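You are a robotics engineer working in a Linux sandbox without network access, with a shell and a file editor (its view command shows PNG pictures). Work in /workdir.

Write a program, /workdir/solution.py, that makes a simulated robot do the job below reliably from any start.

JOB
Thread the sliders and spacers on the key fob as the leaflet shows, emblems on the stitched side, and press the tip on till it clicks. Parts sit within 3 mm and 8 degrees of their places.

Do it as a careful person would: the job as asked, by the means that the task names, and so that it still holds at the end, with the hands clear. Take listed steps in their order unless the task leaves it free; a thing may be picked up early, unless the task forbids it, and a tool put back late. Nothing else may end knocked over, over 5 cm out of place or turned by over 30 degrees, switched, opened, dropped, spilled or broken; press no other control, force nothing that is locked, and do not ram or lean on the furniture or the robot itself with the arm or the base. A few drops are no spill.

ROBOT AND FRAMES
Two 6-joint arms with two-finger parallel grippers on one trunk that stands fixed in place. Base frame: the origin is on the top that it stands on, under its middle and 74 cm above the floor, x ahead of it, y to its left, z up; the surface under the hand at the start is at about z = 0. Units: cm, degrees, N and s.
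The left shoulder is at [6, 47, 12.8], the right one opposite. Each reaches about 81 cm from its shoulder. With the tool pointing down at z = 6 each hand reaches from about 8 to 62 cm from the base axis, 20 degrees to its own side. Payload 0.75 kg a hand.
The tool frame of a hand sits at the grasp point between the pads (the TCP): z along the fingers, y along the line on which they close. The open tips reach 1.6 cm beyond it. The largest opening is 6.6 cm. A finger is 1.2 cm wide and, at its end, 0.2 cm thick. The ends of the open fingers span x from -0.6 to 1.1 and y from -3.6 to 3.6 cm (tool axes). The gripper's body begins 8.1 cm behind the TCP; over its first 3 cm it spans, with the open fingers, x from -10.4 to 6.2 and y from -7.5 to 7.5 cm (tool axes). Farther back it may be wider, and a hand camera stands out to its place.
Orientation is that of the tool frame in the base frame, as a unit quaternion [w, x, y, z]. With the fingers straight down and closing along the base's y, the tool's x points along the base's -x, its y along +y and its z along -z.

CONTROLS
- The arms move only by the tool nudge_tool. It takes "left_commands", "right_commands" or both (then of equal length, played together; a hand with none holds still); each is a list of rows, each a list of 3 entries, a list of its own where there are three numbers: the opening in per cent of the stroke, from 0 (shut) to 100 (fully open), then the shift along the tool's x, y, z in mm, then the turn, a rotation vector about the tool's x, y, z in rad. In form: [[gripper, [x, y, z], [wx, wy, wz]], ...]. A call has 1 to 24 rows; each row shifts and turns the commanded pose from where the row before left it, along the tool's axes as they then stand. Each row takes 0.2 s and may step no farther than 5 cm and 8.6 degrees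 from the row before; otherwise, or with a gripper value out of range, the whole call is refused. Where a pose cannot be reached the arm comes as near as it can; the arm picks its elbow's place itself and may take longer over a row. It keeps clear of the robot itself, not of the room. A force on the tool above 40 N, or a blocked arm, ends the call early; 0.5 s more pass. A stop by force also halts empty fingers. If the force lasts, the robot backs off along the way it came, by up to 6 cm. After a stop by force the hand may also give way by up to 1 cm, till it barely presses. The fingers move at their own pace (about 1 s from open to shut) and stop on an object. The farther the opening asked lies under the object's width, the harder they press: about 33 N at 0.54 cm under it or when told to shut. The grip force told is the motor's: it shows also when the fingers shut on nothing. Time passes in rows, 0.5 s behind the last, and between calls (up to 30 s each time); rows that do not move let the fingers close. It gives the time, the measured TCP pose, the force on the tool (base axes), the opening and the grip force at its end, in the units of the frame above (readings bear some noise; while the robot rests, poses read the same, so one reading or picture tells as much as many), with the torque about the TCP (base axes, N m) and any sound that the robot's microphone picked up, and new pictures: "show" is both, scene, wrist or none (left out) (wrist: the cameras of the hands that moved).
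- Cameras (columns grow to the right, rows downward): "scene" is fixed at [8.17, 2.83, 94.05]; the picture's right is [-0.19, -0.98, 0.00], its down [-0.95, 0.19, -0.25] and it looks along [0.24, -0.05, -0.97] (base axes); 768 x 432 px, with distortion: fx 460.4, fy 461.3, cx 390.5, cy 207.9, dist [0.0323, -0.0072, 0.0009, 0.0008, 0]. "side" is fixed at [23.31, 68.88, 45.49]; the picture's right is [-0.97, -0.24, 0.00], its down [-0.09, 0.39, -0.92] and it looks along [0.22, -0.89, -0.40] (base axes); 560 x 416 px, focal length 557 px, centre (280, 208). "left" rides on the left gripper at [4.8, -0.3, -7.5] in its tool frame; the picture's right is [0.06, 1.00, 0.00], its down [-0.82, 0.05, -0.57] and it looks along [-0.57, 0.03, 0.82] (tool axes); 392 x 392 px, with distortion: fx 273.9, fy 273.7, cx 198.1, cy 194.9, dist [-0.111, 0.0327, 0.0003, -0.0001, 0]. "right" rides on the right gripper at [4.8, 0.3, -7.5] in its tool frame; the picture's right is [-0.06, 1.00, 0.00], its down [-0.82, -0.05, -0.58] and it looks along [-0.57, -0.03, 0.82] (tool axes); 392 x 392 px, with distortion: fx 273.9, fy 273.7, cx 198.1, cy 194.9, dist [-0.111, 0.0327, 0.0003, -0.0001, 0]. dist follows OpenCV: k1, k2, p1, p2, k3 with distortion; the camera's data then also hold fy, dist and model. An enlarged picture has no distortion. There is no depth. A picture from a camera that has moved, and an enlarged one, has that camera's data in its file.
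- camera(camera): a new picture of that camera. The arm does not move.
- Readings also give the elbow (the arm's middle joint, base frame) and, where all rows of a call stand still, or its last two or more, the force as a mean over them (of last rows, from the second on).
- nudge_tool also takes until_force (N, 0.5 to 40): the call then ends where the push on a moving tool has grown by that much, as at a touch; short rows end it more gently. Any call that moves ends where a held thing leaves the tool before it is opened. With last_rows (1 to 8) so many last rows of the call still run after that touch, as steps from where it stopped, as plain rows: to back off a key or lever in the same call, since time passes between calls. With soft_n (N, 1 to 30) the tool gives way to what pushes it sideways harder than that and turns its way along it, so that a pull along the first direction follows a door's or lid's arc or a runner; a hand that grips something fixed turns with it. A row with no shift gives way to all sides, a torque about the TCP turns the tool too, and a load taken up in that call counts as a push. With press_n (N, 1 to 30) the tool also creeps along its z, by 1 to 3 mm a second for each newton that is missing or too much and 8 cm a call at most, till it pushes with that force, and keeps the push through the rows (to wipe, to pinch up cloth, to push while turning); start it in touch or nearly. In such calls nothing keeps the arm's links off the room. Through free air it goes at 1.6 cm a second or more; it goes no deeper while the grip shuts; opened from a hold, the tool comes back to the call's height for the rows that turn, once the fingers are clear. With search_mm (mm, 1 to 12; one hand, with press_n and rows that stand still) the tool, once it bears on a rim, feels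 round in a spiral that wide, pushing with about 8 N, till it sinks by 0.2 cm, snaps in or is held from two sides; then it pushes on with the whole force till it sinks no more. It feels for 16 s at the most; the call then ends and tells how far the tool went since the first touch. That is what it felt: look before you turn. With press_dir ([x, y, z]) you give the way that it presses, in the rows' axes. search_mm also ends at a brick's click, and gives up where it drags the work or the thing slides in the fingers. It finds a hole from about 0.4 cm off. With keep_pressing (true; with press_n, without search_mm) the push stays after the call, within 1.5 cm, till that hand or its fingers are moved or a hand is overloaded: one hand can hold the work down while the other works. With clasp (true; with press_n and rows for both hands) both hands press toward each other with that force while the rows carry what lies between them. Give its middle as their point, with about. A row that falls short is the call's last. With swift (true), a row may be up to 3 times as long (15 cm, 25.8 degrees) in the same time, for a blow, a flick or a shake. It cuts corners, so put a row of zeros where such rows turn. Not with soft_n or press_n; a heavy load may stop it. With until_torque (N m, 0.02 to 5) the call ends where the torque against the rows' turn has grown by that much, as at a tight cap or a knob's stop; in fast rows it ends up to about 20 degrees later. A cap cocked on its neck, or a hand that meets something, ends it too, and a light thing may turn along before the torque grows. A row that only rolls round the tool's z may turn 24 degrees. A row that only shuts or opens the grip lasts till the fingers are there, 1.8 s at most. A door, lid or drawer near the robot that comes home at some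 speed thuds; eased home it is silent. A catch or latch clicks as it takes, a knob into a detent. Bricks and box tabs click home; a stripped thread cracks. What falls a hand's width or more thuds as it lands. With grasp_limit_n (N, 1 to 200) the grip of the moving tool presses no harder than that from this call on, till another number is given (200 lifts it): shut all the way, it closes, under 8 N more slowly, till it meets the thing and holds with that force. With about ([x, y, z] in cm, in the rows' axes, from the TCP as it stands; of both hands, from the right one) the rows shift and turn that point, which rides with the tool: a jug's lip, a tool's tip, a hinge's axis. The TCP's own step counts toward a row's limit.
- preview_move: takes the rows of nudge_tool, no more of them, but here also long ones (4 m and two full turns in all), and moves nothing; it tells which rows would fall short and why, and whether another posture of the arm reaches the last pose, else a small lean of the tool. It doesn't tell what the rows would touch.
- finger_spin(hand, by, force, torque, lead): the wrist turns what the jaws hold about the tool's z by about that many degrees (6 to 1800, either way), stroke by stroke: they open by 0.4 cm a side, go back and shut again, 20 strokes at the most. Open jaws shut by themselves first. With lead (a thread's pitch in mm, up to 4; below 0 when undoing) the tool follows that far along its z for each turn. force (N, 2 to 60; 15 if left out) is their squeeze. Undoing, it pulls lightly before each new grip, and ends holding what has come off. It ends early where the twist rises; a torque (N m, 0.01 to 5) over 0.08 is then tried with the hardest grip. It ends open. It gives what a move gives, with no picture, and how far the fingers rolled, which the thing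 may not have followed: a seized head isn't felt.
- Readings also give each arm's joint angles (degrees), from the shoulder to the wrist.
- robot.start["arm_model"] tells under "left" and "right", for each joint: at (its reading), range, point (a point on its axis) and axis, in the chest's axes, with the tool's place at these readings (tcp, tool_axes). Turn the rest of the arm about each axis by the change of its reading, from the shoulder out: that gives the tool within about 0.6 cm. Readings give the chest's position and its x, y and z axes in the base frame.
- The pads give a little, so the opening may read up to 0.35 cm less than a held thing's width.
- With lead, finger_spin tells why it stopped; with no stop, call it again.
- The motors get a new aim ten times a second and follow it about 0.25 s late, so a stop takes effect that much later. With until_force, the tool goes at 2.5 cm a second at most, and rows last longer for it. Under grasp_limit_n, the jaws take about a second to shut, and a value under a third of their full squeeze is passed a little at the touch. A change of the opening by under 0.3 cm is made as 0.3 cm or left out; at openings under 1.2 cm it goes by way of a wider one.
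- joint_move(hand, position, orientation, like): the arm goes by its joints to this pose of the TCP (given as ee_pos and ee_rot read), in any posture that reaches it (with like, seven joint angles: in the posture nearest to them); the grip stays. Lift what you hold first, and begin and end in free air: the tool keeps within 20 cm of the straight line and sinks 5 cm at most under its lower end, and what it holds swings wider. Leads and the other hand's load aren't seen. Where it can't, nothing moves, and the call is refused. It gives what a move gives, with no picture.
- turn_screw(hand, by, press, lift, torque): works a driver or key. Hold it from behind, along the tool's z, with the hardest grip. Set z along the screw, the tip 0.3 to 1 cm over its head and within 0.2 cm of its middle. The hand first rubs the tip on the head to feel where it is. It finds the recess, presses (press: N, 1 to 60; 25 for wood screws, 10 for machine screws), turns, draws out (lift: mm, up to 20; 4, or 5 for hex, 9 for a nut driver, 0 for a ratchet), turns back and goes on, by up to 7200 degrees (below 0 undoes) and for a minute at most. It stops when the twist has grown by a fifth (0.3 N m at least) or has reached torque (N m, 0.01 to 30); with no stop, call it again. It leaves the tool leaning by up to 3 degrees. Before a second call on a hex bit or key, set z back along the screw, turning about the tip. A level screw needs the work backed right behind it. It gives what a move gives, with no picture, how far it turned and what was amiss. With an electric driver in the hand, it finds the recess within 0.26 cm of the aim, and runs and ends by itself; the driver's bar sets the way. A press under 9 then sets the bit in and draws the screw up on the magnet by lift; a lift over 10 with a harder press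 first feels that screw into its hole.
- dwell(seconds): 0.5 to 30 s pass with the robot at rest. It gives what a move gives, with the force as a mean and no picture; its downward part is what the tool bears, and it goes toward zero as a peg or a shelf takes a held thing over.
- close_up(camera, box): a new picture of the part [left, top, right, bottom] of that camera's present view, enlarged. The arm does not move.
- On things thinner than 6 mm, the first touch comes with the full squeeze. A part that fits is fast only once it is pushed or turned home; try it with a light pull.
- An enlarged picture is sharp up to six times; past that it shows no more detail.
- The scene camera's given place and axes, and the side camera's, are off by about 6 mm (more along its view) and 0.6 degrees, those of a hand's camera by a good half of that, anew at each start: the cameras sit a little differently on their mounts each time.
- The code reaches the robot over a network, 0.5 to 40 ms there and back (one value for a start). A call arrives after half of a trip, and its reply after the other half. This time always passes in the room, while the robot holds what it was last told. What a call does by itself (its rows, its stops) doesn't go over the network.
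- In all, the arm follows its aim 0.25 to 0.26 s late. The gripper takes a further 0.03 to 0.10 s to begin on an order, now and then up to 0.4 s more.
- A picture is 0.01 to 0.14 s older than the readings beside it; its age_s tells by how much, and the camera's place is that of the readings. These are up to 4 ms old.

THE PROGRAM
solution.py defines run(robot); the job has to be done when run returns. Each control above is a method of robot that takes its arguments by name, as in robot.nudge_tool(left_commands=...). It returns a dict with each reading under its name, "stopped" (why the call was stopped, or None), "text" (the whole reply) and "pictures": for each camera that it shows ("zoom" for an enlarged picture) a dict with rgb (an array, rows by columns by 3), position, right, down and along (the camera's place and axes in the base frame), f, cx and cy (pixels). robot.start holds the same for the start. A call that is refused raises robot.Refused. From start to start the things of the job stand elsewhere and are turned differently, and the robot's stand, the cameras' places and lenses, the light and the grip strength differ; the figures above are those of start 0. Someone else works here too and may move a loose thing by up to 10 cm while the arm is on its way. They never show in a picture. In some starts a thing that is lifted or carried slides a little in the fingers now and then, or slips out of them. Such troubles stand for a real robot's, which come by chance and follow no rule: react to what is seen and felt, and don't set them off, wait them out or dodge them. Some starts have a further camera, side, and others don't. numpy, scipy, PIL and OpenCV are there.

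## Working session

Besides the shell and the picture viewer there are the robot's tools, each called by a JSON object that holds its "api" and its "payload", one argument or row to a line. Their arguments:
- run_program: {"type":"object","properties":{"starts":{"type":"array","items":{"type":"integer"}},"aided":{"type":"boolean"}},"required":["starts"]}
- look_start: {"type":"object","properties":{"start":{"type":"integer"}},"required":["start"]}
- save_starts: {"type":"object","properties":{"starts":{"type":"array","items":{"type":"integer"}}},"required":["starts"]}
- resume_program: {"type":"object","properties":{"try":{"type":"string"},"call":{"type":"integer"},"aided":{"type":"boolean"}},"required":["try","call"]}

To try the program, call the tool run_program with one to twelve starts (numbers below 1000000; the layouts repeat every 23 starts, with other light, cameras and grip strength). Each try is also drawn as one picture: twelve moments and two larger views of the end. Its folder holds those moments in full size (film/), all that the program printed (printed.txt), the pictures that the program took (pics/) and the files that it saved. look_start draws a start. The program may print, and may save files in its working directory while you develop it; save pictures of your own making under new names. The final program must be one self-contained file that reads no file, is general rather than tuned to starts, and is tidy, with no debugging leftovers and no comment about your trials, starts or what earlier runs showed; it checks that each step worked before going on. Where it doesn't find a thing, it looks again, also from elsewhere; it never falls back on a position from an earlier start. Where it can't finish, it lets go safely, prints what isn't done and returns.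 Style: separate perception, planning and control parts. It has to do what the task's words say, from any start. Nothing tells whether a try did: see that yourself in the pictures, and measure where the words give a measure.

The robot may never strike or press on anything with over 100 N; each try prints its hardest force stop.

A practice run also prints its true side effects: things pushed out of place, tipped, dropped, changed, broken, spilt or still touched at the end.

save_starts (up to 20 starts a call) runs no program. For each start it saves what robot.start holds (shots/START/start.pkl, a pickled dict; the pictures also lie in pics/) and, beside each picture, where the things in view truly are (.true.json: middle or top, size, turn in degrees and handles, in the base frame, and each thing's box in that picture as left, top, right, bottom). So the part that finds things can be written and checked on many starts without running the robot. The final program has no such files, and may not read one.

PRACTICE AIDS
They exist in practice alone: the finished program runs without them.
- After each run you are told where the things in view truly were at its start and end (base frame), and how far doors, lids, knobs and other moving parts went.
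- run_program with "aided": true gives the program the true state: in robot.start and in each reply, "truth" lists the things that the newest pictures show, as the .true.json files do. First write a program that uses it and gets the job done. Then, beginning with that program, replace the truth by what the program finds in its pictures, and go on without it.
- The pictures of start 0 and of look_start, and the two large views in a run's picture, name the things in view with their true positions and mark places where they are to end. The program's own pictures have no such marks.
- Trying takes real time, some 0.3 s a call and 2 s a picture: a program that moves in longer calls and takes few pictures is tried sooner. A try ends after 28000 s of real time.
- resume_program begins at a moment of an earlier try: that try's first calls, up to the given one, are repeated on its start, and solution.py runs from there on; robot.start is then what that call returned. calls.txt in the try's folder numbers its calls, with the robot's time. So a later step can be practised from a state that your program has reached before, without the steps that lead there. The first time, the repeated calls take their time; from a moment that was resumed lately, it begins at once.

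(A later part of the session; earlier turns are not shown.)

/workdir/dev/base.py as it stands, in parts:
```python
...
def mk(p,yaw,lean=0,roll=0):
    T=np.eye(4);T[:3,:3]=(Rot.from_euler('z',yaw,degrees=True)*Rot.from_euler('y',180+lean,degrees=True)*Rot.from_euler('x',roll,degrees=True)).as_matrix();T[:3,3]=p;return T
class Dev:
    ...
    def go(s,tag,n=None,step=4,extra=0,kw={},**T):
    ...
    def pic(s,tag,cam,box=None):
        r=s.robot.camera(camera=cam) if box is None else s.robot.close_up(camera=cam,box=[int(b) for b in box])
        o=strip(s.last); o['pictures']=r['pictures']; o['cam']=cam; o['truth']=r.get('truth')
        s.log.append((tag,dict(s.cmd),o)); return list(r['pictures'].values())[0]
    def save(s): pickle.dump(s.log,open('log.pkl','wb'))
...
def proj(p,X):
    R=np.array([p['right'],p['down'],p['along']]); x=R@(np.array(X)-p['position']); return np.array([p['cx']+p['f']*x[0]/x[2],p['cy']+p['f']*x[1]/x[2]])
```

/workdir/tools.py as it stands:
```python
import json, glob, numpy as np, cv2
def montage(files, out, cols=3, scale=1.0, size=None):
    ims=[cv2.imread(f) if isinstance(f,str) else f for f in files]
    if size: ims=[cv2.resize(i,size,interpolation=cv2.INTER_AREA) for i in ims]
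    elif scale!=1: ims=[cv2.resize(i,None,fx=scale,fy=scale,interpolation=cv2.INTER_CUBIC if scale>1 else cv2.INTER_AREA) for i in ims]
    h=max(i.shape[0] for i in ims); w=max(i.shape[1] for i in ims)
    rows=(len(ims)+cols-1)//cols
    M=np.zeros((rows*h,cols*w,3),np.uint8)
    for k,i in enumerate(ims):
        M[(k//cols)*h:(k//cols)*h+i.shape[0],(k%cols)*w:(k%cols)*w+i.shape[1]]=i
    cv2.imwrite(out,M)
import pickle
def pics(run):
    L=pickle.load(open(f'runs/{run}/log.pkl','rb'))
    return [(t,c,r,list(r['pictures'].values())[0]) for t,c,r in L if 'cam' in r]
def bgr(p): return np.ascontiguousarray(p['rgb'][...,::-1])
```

View /workdir/v/a.png

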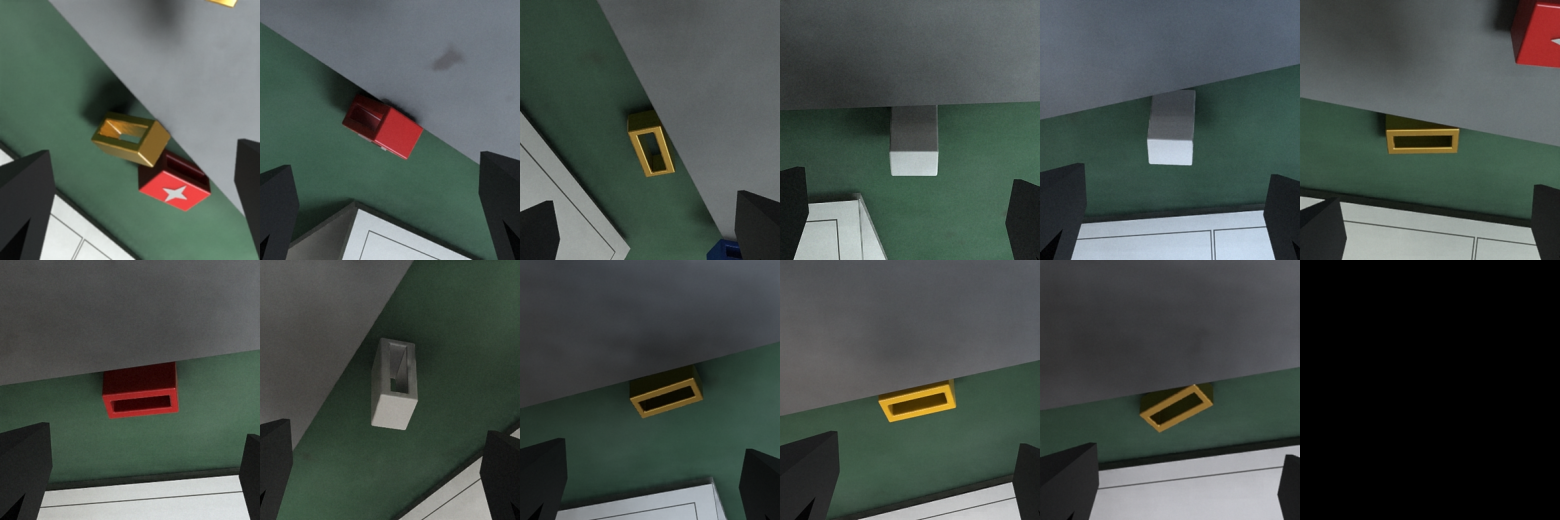

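View /workdir/v/b.png

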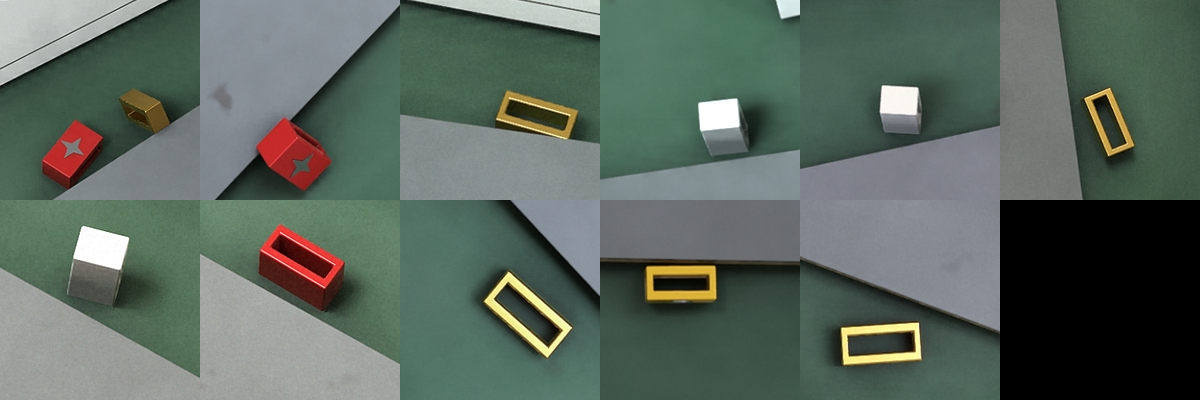

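```bash
cd /workdir; python3 -c "
from tools import *
import os
ims=[];im2=[]
for run in sorted(glob.glob('runs/007*'))[::2]:
    P=pics(os.path.basename(run))
    a=sorted([(t[1]['name'],i) for i,(t,c,r,p) in enumerate(P) if t[0]=='look'])
    ims+=[bgr(P[i][3]) if 'fob' in n else bgr(P[i][3])[60:332,60:332] for n,i in a]
    a=sorted([(t[1]['name'],i) for i,(t,c,r,p) in enumerate(P) if t[0]=='tile'])
    im2+=[bgr(P[i][3])[96:336,264:504] for n,i in a]
montage(ims,'v/a.png',11,size=(150,150))
montage(im2,'v/b.png',11,size=(140,140))
"
```

```text
(no output)
```

View /workdir/v/a.png

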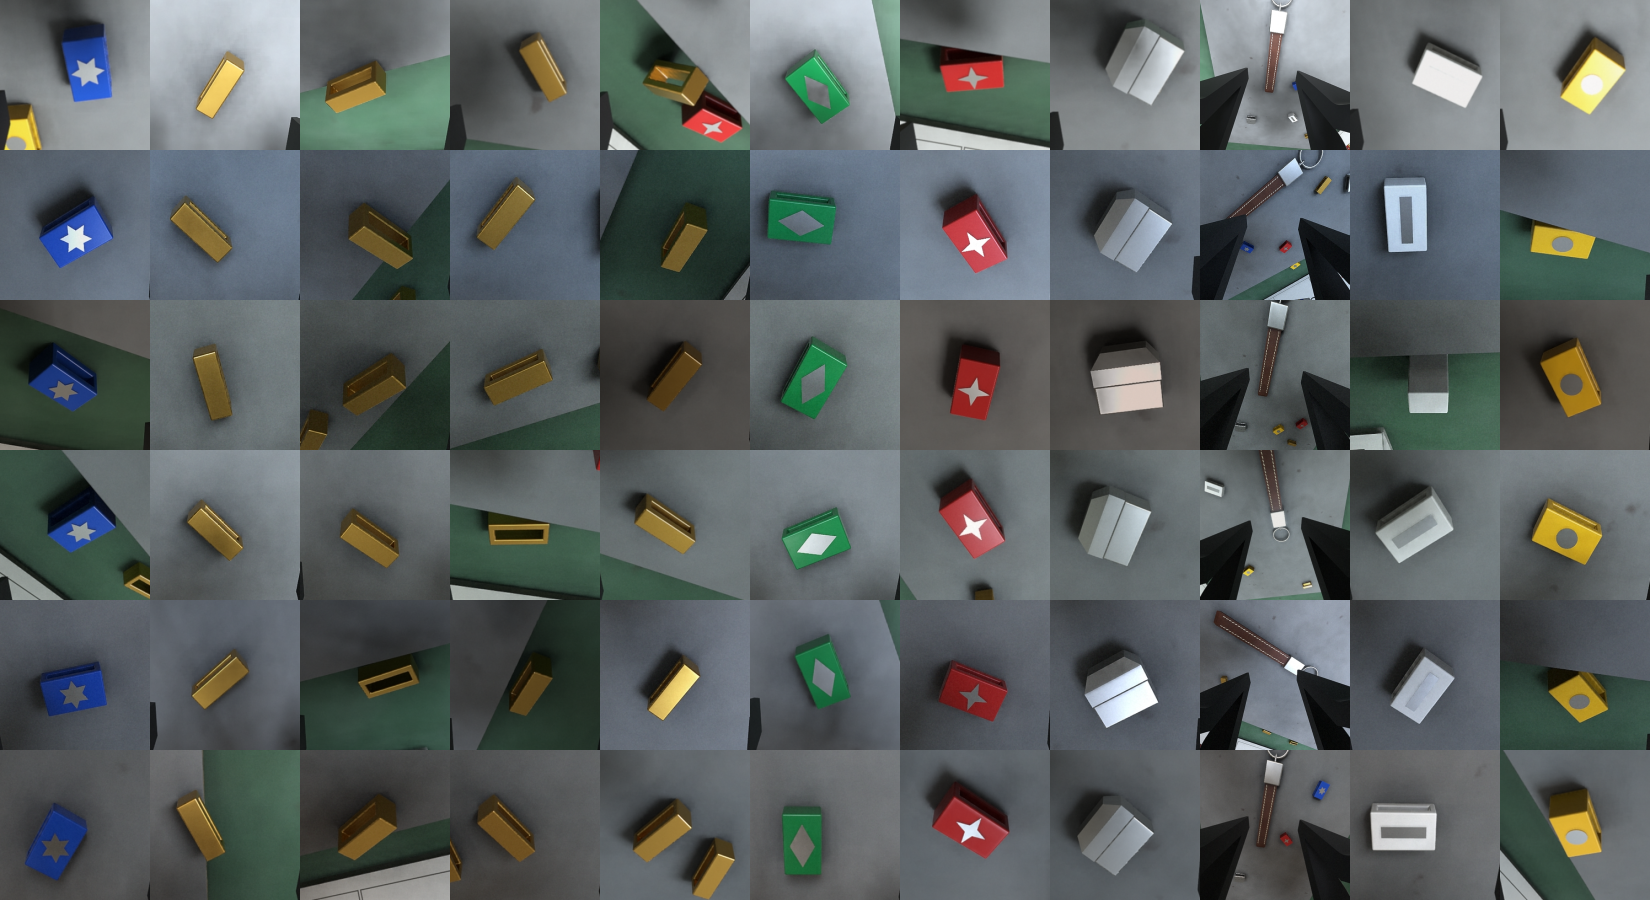

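View /workdir/v/b.png

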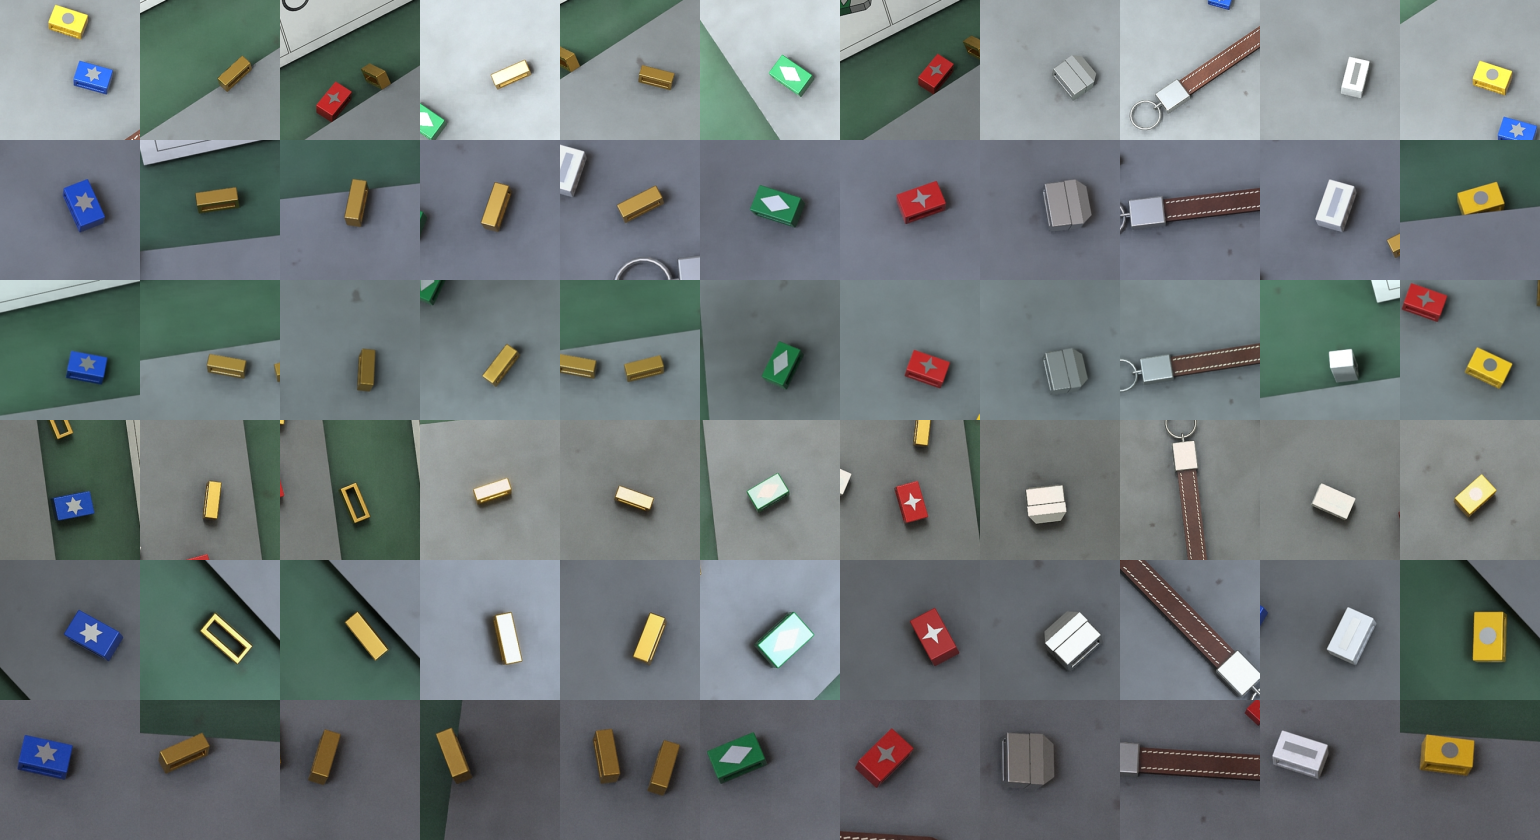

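```bash
cd /workdir; cat > dev/e4.py <<'EOF'
def run(robot):
    d=Dev(robot)
    d.go('park',left=mk([26,48,22],0),right=mk([26,-30,25],0))
    p=d.pic('scene','scene')
    def tile(tag,X,w):
        u=proj(p,X); x0=np.clip(u[0]-w,0,768-2*w); y0=np.clip(u[1]-w*.5625,0,432-1.125*w)
        d.pic(tag,'scene',[x0,y0,x0+2*w,y0+1.125*w])
    c=p['position']; X=np.array([30,-3,32.]); v=(X-c)/np.linalg.norm(X-c)
    z=np.array([.5,.87,0]); z-=v*(z@v); z/=np.linalg.norm(z)
    T=np.eye(4);T[:3,3]=X;T[:3,0]=v;T[:3,2]=z;T[:3,1]=np.cross(z,v)
    d.grip['right']=35
    d.go('a',right=T,n=24)
    for k in (0,90,90):
        T=T.copy(); T[:3,:3]=T[:3,:3]@Rot.from_euler('z',k,degrees=True).as_matrix()
        d.go('r',right=T); tile('wide',X-z*9,200); tile('near',X-z*2,64)
    d.save()
EOF
cat dev/base.py dev/e4.py > solution.py
cat > src/00_head.py <<'EOF'
"""Threads the sliders and spacers on the key fob and presses the tip on.

The left hand holds the fob down by its head while the right hand threads one part after the
other. Parts that lie out of reach or the wrong way up are first laid out on the board. All
poses come from edge models fitted to the pictures, and the same fits calibrate the arms.

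Parts of this file: geometry, things, perception, kinematics, planning, control, the job.
Units are cm and radians. A pose is a 4 x 4 matrix.
"""

import itertools
from dataclasses import dataclass, field

import cv2
import numpy as np
from numpy.lib.stride_tricks import sliding_window_view
from scipy.optimize import least_squares
from scipy.spatial.transform import Rotation

DEG = np.pi / 180
X, Y, Z = np.eye(3)
LEFT, RIGHT = "left", "right"


class Trouble(Exception):
    """A step did not work."""


# ======================================================================== geometry

def unit(v):
    return v / np.maximum(np.linalg.norm(v, axis=-1, keepdims=True), 1e-12)


def rotation(vector):
    return cv2.Rodrigues(np.asarray(vector, float))[0]


def rotation_vector(matrix):
    return Rotation.from_matrix(matrix).as_rotvec()


def frame(turn=None, place=(0, 0, 0)):
    pose = np.eye(4)
    if turn is not None:
        pose[:3, :3] = turn
    pose[:3, 3] = place
    return pose


def shift(x=0.0, y=0.0, z=0.0):
    return frame(place=(x, y, z))


def spin(axis, angle):
    return frame(rotation(axis * angle))


def inverse(pose):
    return frame(pose[:3, :3].T, -pose[:3, :3].T @ pose[:3, 3])


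def transform(pose, points):
    return np.asarray(points) @ pose[:3, :3].T + pose[:3, 3]


def nudged(pose, twist):
    """The pose shifted by twist[:3] and turned about its origin by twist[3:], in the outer axes."""
    return frame(rotation(twist[3:]) @ pose[:3, :3], pose[:3, 3] + twist[:3])


def twist_between(start, end):
    return np.r_[end[:3, 3] - start[:3, 3], rotation_vector(end[:3, :3] @ start[:3, :3].T)]


def gap(one, other):
    """Distance and angle between two poses."""
    twist = twist_between(one, other)
    return np.linalg.norm(twist[:3]), np.linalg.norm(twist[3:])


def heading(direction):
    return np.arctan2(direction[1], direction[0])


def swing(start, end):
    """The smallest rotation that takes one direction to another."""
    axis = np.cross(start, end)
    return rotation(unit(axis) * np.arctan2(np.linalg.norm(axis), start @ end))


def box_corners(half):
    return np.array(list(itertools.product((-1, 1), repeat=3))) * half


def box_distance(points, pose, half):
    """Distance of points from a box, negative inside it."""
    beyond = np.abs(transform(inverse(pose), points)) - half
    return np.linalg.norm(np.maximum(beyond, 0), axis=-1) + np.minimum(beyond.max(axis=-1), 0)

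EOF
```

```text
(no output)
```

{"api": "run_program", "payload": {
  "starts": [7],
  "aided": true
}}

```text
start 7: the program ran to its end; ended at 10 s after 12 calls; force stops 0; side effects: none; picture: runs/008_start7/film.png
truly, at the start (base frame, cm): slider key fob middle [30.8, 3.7, 2.0], turned 89.0 degrees; blue slider middle [42.8, 5.2, 2.0], turned -136.0 degrees; brass spacer middle [45.2, -1.2, 2.0], turned -62.0 degrees; white slider middle [37.8, -9.2, 2.0], turned 157.0 degrees; brass spacer middle [45.3, -16.6, 2.0], turned 123.0 degrees; red slider middle [42.3, -5.7, 2.0], turned 63.0 degrees; brass spacer middle [32.0, 17.5, 2.0], turned 94.0 degrees; yellow slider middle [36.2, 0.9, 2.0], turned -35.0 degrees; brass spacer middle [47.5, 5.3, 2.0], turned -176.0 degrees; green slider middle [34.9, 31.7, 2.0], turned -126.0 degrees; silver strap tip middle [27.0, -14.7, 2.0], turned -91.0 degrees; key fob board middle [33.8, 2.2, 0.7], turned -91.0 degrees; key fob leaflet middle [66.9, -1.0, 13.3], turned -90.0 degrees
truly, at the end (base frame, cm): slider key fob middle [30.8, 3.7, 2.0], turned 89.0 degrees; blue slider middle [42.8, 5.2, 2.0], turned -136.0 degrees; brass spacer middle [45.2, -1.2, 2.0], turned -62.0 degrees; white slider middle [37.8, -9.2, 2.0], turned 157.0 degrees; brass spacer middle [45.3, -16.6, 2.0], turned 123.0 degrees; red slider middle [42.3, -5.7, 2.0], turned 63.0 degrees; brass spacer middle [32.0, 17.5, 2.0], turned 94.0 degrees; yellow slider middle [36.2, 0.9, 2.0], turned -35.0 degrees; brass spacer middle [47.5, 5.3, 2.0], turned -176.0 degrees; green slider middle [34.9, 31.7, 2.0], turned -126.0 degrees; silver strap tip middle [27.0, -14.7, 2.0], turned -91.0 degrees; yellow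 duster middle [31.2, 55.9, 2.3], its own corners [[42.1, 58.5, 0.2], [32.7, 56.8, 0.1], [23.5, 46.8, 0.1], [33.3, 58.8, 6.2]], 20% lying open; key fob board middle [33.8, 2.2, 0.7], turned -91.0 degrees; key fob leaflet middle [66.9, -1.0, 13.3], turned -90.0 degrees
```

```bash
cd /workdir; python3 -c "
from tools import *
import sys; sys.path.insert(0,'dev')
from base import pose,proj
P=pics('008_start7'); out=[]
for k,(t,c,r,p) in enumerate(P[1:]):
    T=pose(r,'right'); s=16 if t=='wide' else 42
    ax=T[:3,0] if k//2==1 else T[:3,1]
    z0,z1=(-26,4) if t=='wide' else (-8.5,3); w=15 if t=='wide' else 5.7
    zz,aa=np.meshgrid(np.arange(z0,z1,1/s),np.arange(-w,w,1/s))
    X=T[:3,3]+zz[...,None]*T[:3,2]+aa[...,None]*ax
    R=np.array([p['right'],p['down'],p['along']]); x=(X-p['position'])@R.T
    u=(x[...,:2]/x[...,2:]*p['f']+[p['cx'],p['cy']]).astype(np.float32)
    im=cv2.remap(bgr(p),u[...,0],u[...,1],cv2.INTER_LINEAR); im=((im/255)**.5*255).astype(np.uint8)
    g=5 if t=='wide' else 1
    for z in range(-25,4,g): cv2.line(im,(int((z-z0)*s),0),(int((z-z0)*s),999),(0,0,255) if z==0 else (255,255,0),1)
    for a in range(-15,16,g): cv2.line(im,(0,int((a+w)*s)),(999,int((a+w)*s)),(0,0,255) if a==0 else (255,255,0),1)
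    out.append(im)
montage(out[::2]+out[1::2],'v/a.png',3)
"
```

```text
(no output)
```

View /workdir/v/a.png

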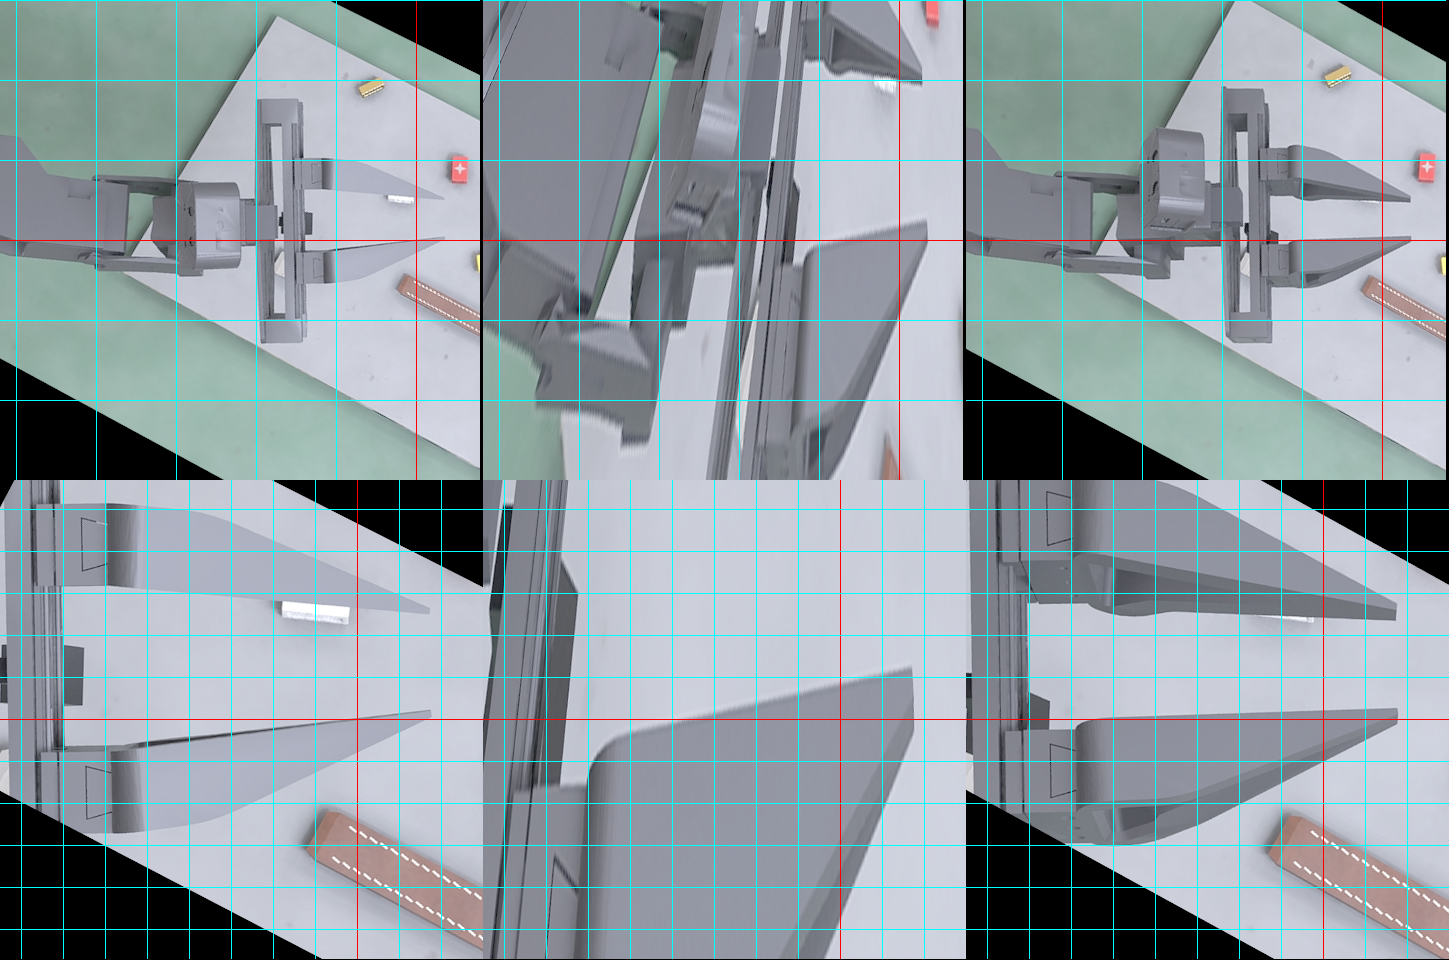

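```bash
cd /workdir && ls . dev src runs | head -80 && cat src/00_head.py && cat tools.py && cat dev/base.py
```

```text
.:
boxfit.py
dev
kin.py
pics
runs
shots
solution.py
src
start0
tools.py
v

dev:
base.py
e2.py
e3.py
e4.py
fit0.py
g1.py
g2.py

runs:
002_start0
004_start1
005_start13
005_start15
005_start2
005_start4
006_start1
007_start13
007_start15
007_start17
007_start18
007_start19
007_start2
007_start23
007_start4
007_start5
007_start6
007_start8
007_start9
008_start7

src:
00_head.py
"""Threads the sliders and spacers on the key fob and presses the tip on.

The left hand holds the fob down by its head while the right hand threads one part after the
other. Parts that lie out of reach or the wrong way up are first laid out on the board. All
poses come from edge models fitted to the pictures, and the same fits calibrate the arms.

Parts of this file: geometry, things, perception, kinematics, planning, control, the job.
Units are cm and radians. A pose is a 4 x 4 matrix.
"""

import itertools
from dataclasses import dataclass, field

import cv2
import numpy as np
from numpy.lib.stride_tricks import sliding_window_view
from scipy.optimize import least_squares
from scipy.spatial.transform import Rotation

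DEG = np.pi / 180
X, Y, Z = np.eye(3)
LEFT, RIGHT = "left", "right"


class Trouble(Exception):
    """A step did not work."""


# ======================================================================== geometry

def unit(v):
    return v / np.maximum(np.linalg.norm(v, axis=-1, keepdims=True), 1e-12)


def rotation(vector):
    return cv2.Rodrigues(np.asarray(vector, float))[0]


def rotation_vector(matrix):
    return Rotation.from_matrix(matrix).as_rotvec()


def frame(turn=None, place=(0, 0, 0)):
    pose = np.eye(4)
    if turn is not None:
        pose[:3, :3] = turn
    pose[:3, 3] = place
    return pose


def shift(x=0.0, y=0.0, z=0.0):
    return frame(place=(x, y, z))


def spin(axis, angle):
    return frame(rotation(axis * angle))


def inverse(pose):
    return frame(pose[:3, :3].T, -pose[:3, :3].T @ pose[:3, 3])


def transform(pose, points):
    return np.asarray(points) @ pose[:3, :3].T + pose[:3, 3]


def nudged(pose, twist):
    """The pose shifted by twist[:3] and turned about its origin by twist[3:], in the outer axes."""
    return frame(rotation(twist[3:]) @ pose[:3, :3], pose[:3, 3] + twist[:3])


def twist_between(start, end):
    return np.r_[end[:3, 3] - start[:3, 3], rotation_vector(end[:3, :3] @ start[:3, :3].T)]


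def gap(one, other):
    """Distance and angle between two poses."""
    twist = twist_between(one, other)
    return np.linalg.norm(twist[:3]), np.linalg.norm(twist[3:])


def heading(direction):
    return np.arctan2(direction[1], direction[0])


def swing(start, end):
    """The smallest rotation that takes one direction to another."""
    axis = np.cross(start, end)
    return rotation(unit(axis) * np.arctan2(np.linalg.norm(axis), start @ end))


def box_corners(half):
    return np.array(list(itertools.product((-1, 1), repeat=3))) * half


def box_distance(points, pose, half):
    """Distance of points from a box, negative inside it."""
    beyond = np.abs(transform(inverse(pose), points)) - half
    return np.linalg.norm(np.maximum(beyond, 0), axis=-1) + np.minimum(beyond.max(axis=-1), 0)

import json, glob, numpy as np, cv2
def montage(files, out, cols=3, scale=1.0, size=None):
    ims=[cv2.imread(f) if isinstance(f,str) else f for f in files]
    if size: ims=[cv2.resize(i,size,interpolation=cv2.INTER_AREA) for i in ims]
    elif scale!=1: ims=[cv2.resize(i,None,fx=scale,fy=scale,interpolation=cv2.INTER_CUBIC if scale>1 else cv2.INTER_AREA) for i in ims]
    h=max(i.shape[0] for i in ims); w=max(i.shape[1] for i in ims)
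    rows=(len(ims)+cols-1)//cols
    M=np.zeros((rows*h,cols*w,3),np.uint8)
    for k,i in enumerate(ims):
        M[(k//cols)*h:(k//cols)*h+i.shape[0],(k%cols)*w:(k%cols)*w+i.shape[1]]=i
    cv2.imwrite(out,M)
import pickle
def pics(run):
    L=pickle.load(open(f'runs/{run}/log.pkl','rb'))
    return [(t,c,r,list(r['pictures'].values())[0]) for t,c,r in L if 'cam' in r]
def bgr(p): return np.ascontiguousarray(p['rgb'][...,::-1])
import numpy as np, pickle, time
from scipy.spatial.transform import Rotation as Rot
def pose(r,h):
    T=np.eye(4); q=r[h+'_ee_rot']; T[:3,:3]=Rot.from_quat([q[1],q[2],q[3],q[0]]).as_matrix(); T[:3,3]=r[h+'_ee_pos']; return T
def strip(r):
    o={k:v for k,v in r.items() if k!='pictures'}
    o['pictures']={c:{k:v for k,v in p.items() if k!='rgb'} for c,p in r.get('pictures',{}).items()}
    return o
def mk(p,yaw,lean=0,roll=0):
    T=np.eye(4);T[:3,:3]=(Rot.from_euler('z',yaw,degrees=True)*Rot.from_euler('y',180+lean,degrees=True)*Rot.from_euler('x',roll,degrees=True)).as_matrix();T[:3,3]=p;return T
class Dev:
    def __init__(s,robot):
        s.robot=robot; s.log=[]; s.cmd={h:pose(robot.start,h) for h in ('left','right')}; s.grip={'left':100,'right':100}
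        s.log.append(('start',dict(s.cmd),strip(robot.start))); s.last=robot.start; s.truth=robot.start.get('truth')
    def rows(s,h,T,n):
        D=np.linalg.inv(s.cmd[h])@T
        w=Rot.from_matrix(D[:3,:3]).as_rotvec()
        rows=[];cur=np.eye(4)
        for i in range(1,n+1):
            N=np.eye(4);N[:3,:3]=Rot.from_rotvec(w*i/n).as_matrix();N[:3,3]=D[:3,3]*i/n
            d=np.linalg.inv(cur)@N;cur=N
            rows.append([s.grip[h],(d[:3,3]*10).tolist(),Rot.from_matrix(d[:3,:3]).as_rotvec().tolist()])
        return rows
    def go(s,tag,n=None,step=4,extra=0,kw={},**T):
        if n is None:
            n=1
            for h in T:
                D=np.linalg.inv(s.cmd[h])@T[h]
                n=max(n,int(np.ceil(max(np.linalg.norm(D[:3,3])/step,np.linalg.norm(Rot.from_matrix(D[:3,:3]).as_rotvec())/0.145))))
        a={h+'_commands':s.rows(h,T[h],n)+[[s.grip[h],[0,0,0],[0,0,0]]]*extra for h in T}
        r=s.robot.nudge_tool(**a,**kw)
        for h in T: s.cmd[h]=T[h].copy()
        s.log.append((tag,dict(s.cmd),strip(r))); s.last=r
        for h in T:
            E=np.linalg.inv(T[h])@pose(r,h)
            if r["stopped"]: print(tag,h,r['time'],np.round(T[h][:3,3],2),np.round(pose(r,h)[:3,3]-T[h][:3,3],2),np.round(np.degrees(Rot.from_matrix(E[:3,:3]).as_rotvec()),1),r[h+'_force'],r[h+'_opening'],r[h+'_finger_force'],r['stopped'])
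        return r
    def pic(s,tag,cam,box=None):
        r=s.robot.camera(camera=cam) if box is None else s.robot.close_up(camera=cam,box=[int(b) for b in box])
        o=strip(s.last); o['pictures']=r['pictures']; o['cam']=cam; o['truth']=r.get('truth')
        s.log.append((tag,dict(s.cmd),o)); return list(r['pictures'].values())[0]
    def save(s): pickle.dump(s.log,open('log.pkl','wb'))
    def thing(s,name): return [t for t in s.truth if name in t['name']]
def proj(p,X):
    R=np.array([p['right'],p['down'],p['along']]); x=R@(np.array(X)-p['position']); return np.array([p['cx']+p['f']*x[0]/x[2],p['cy']+p['f']*x[1]/x[2]])
```

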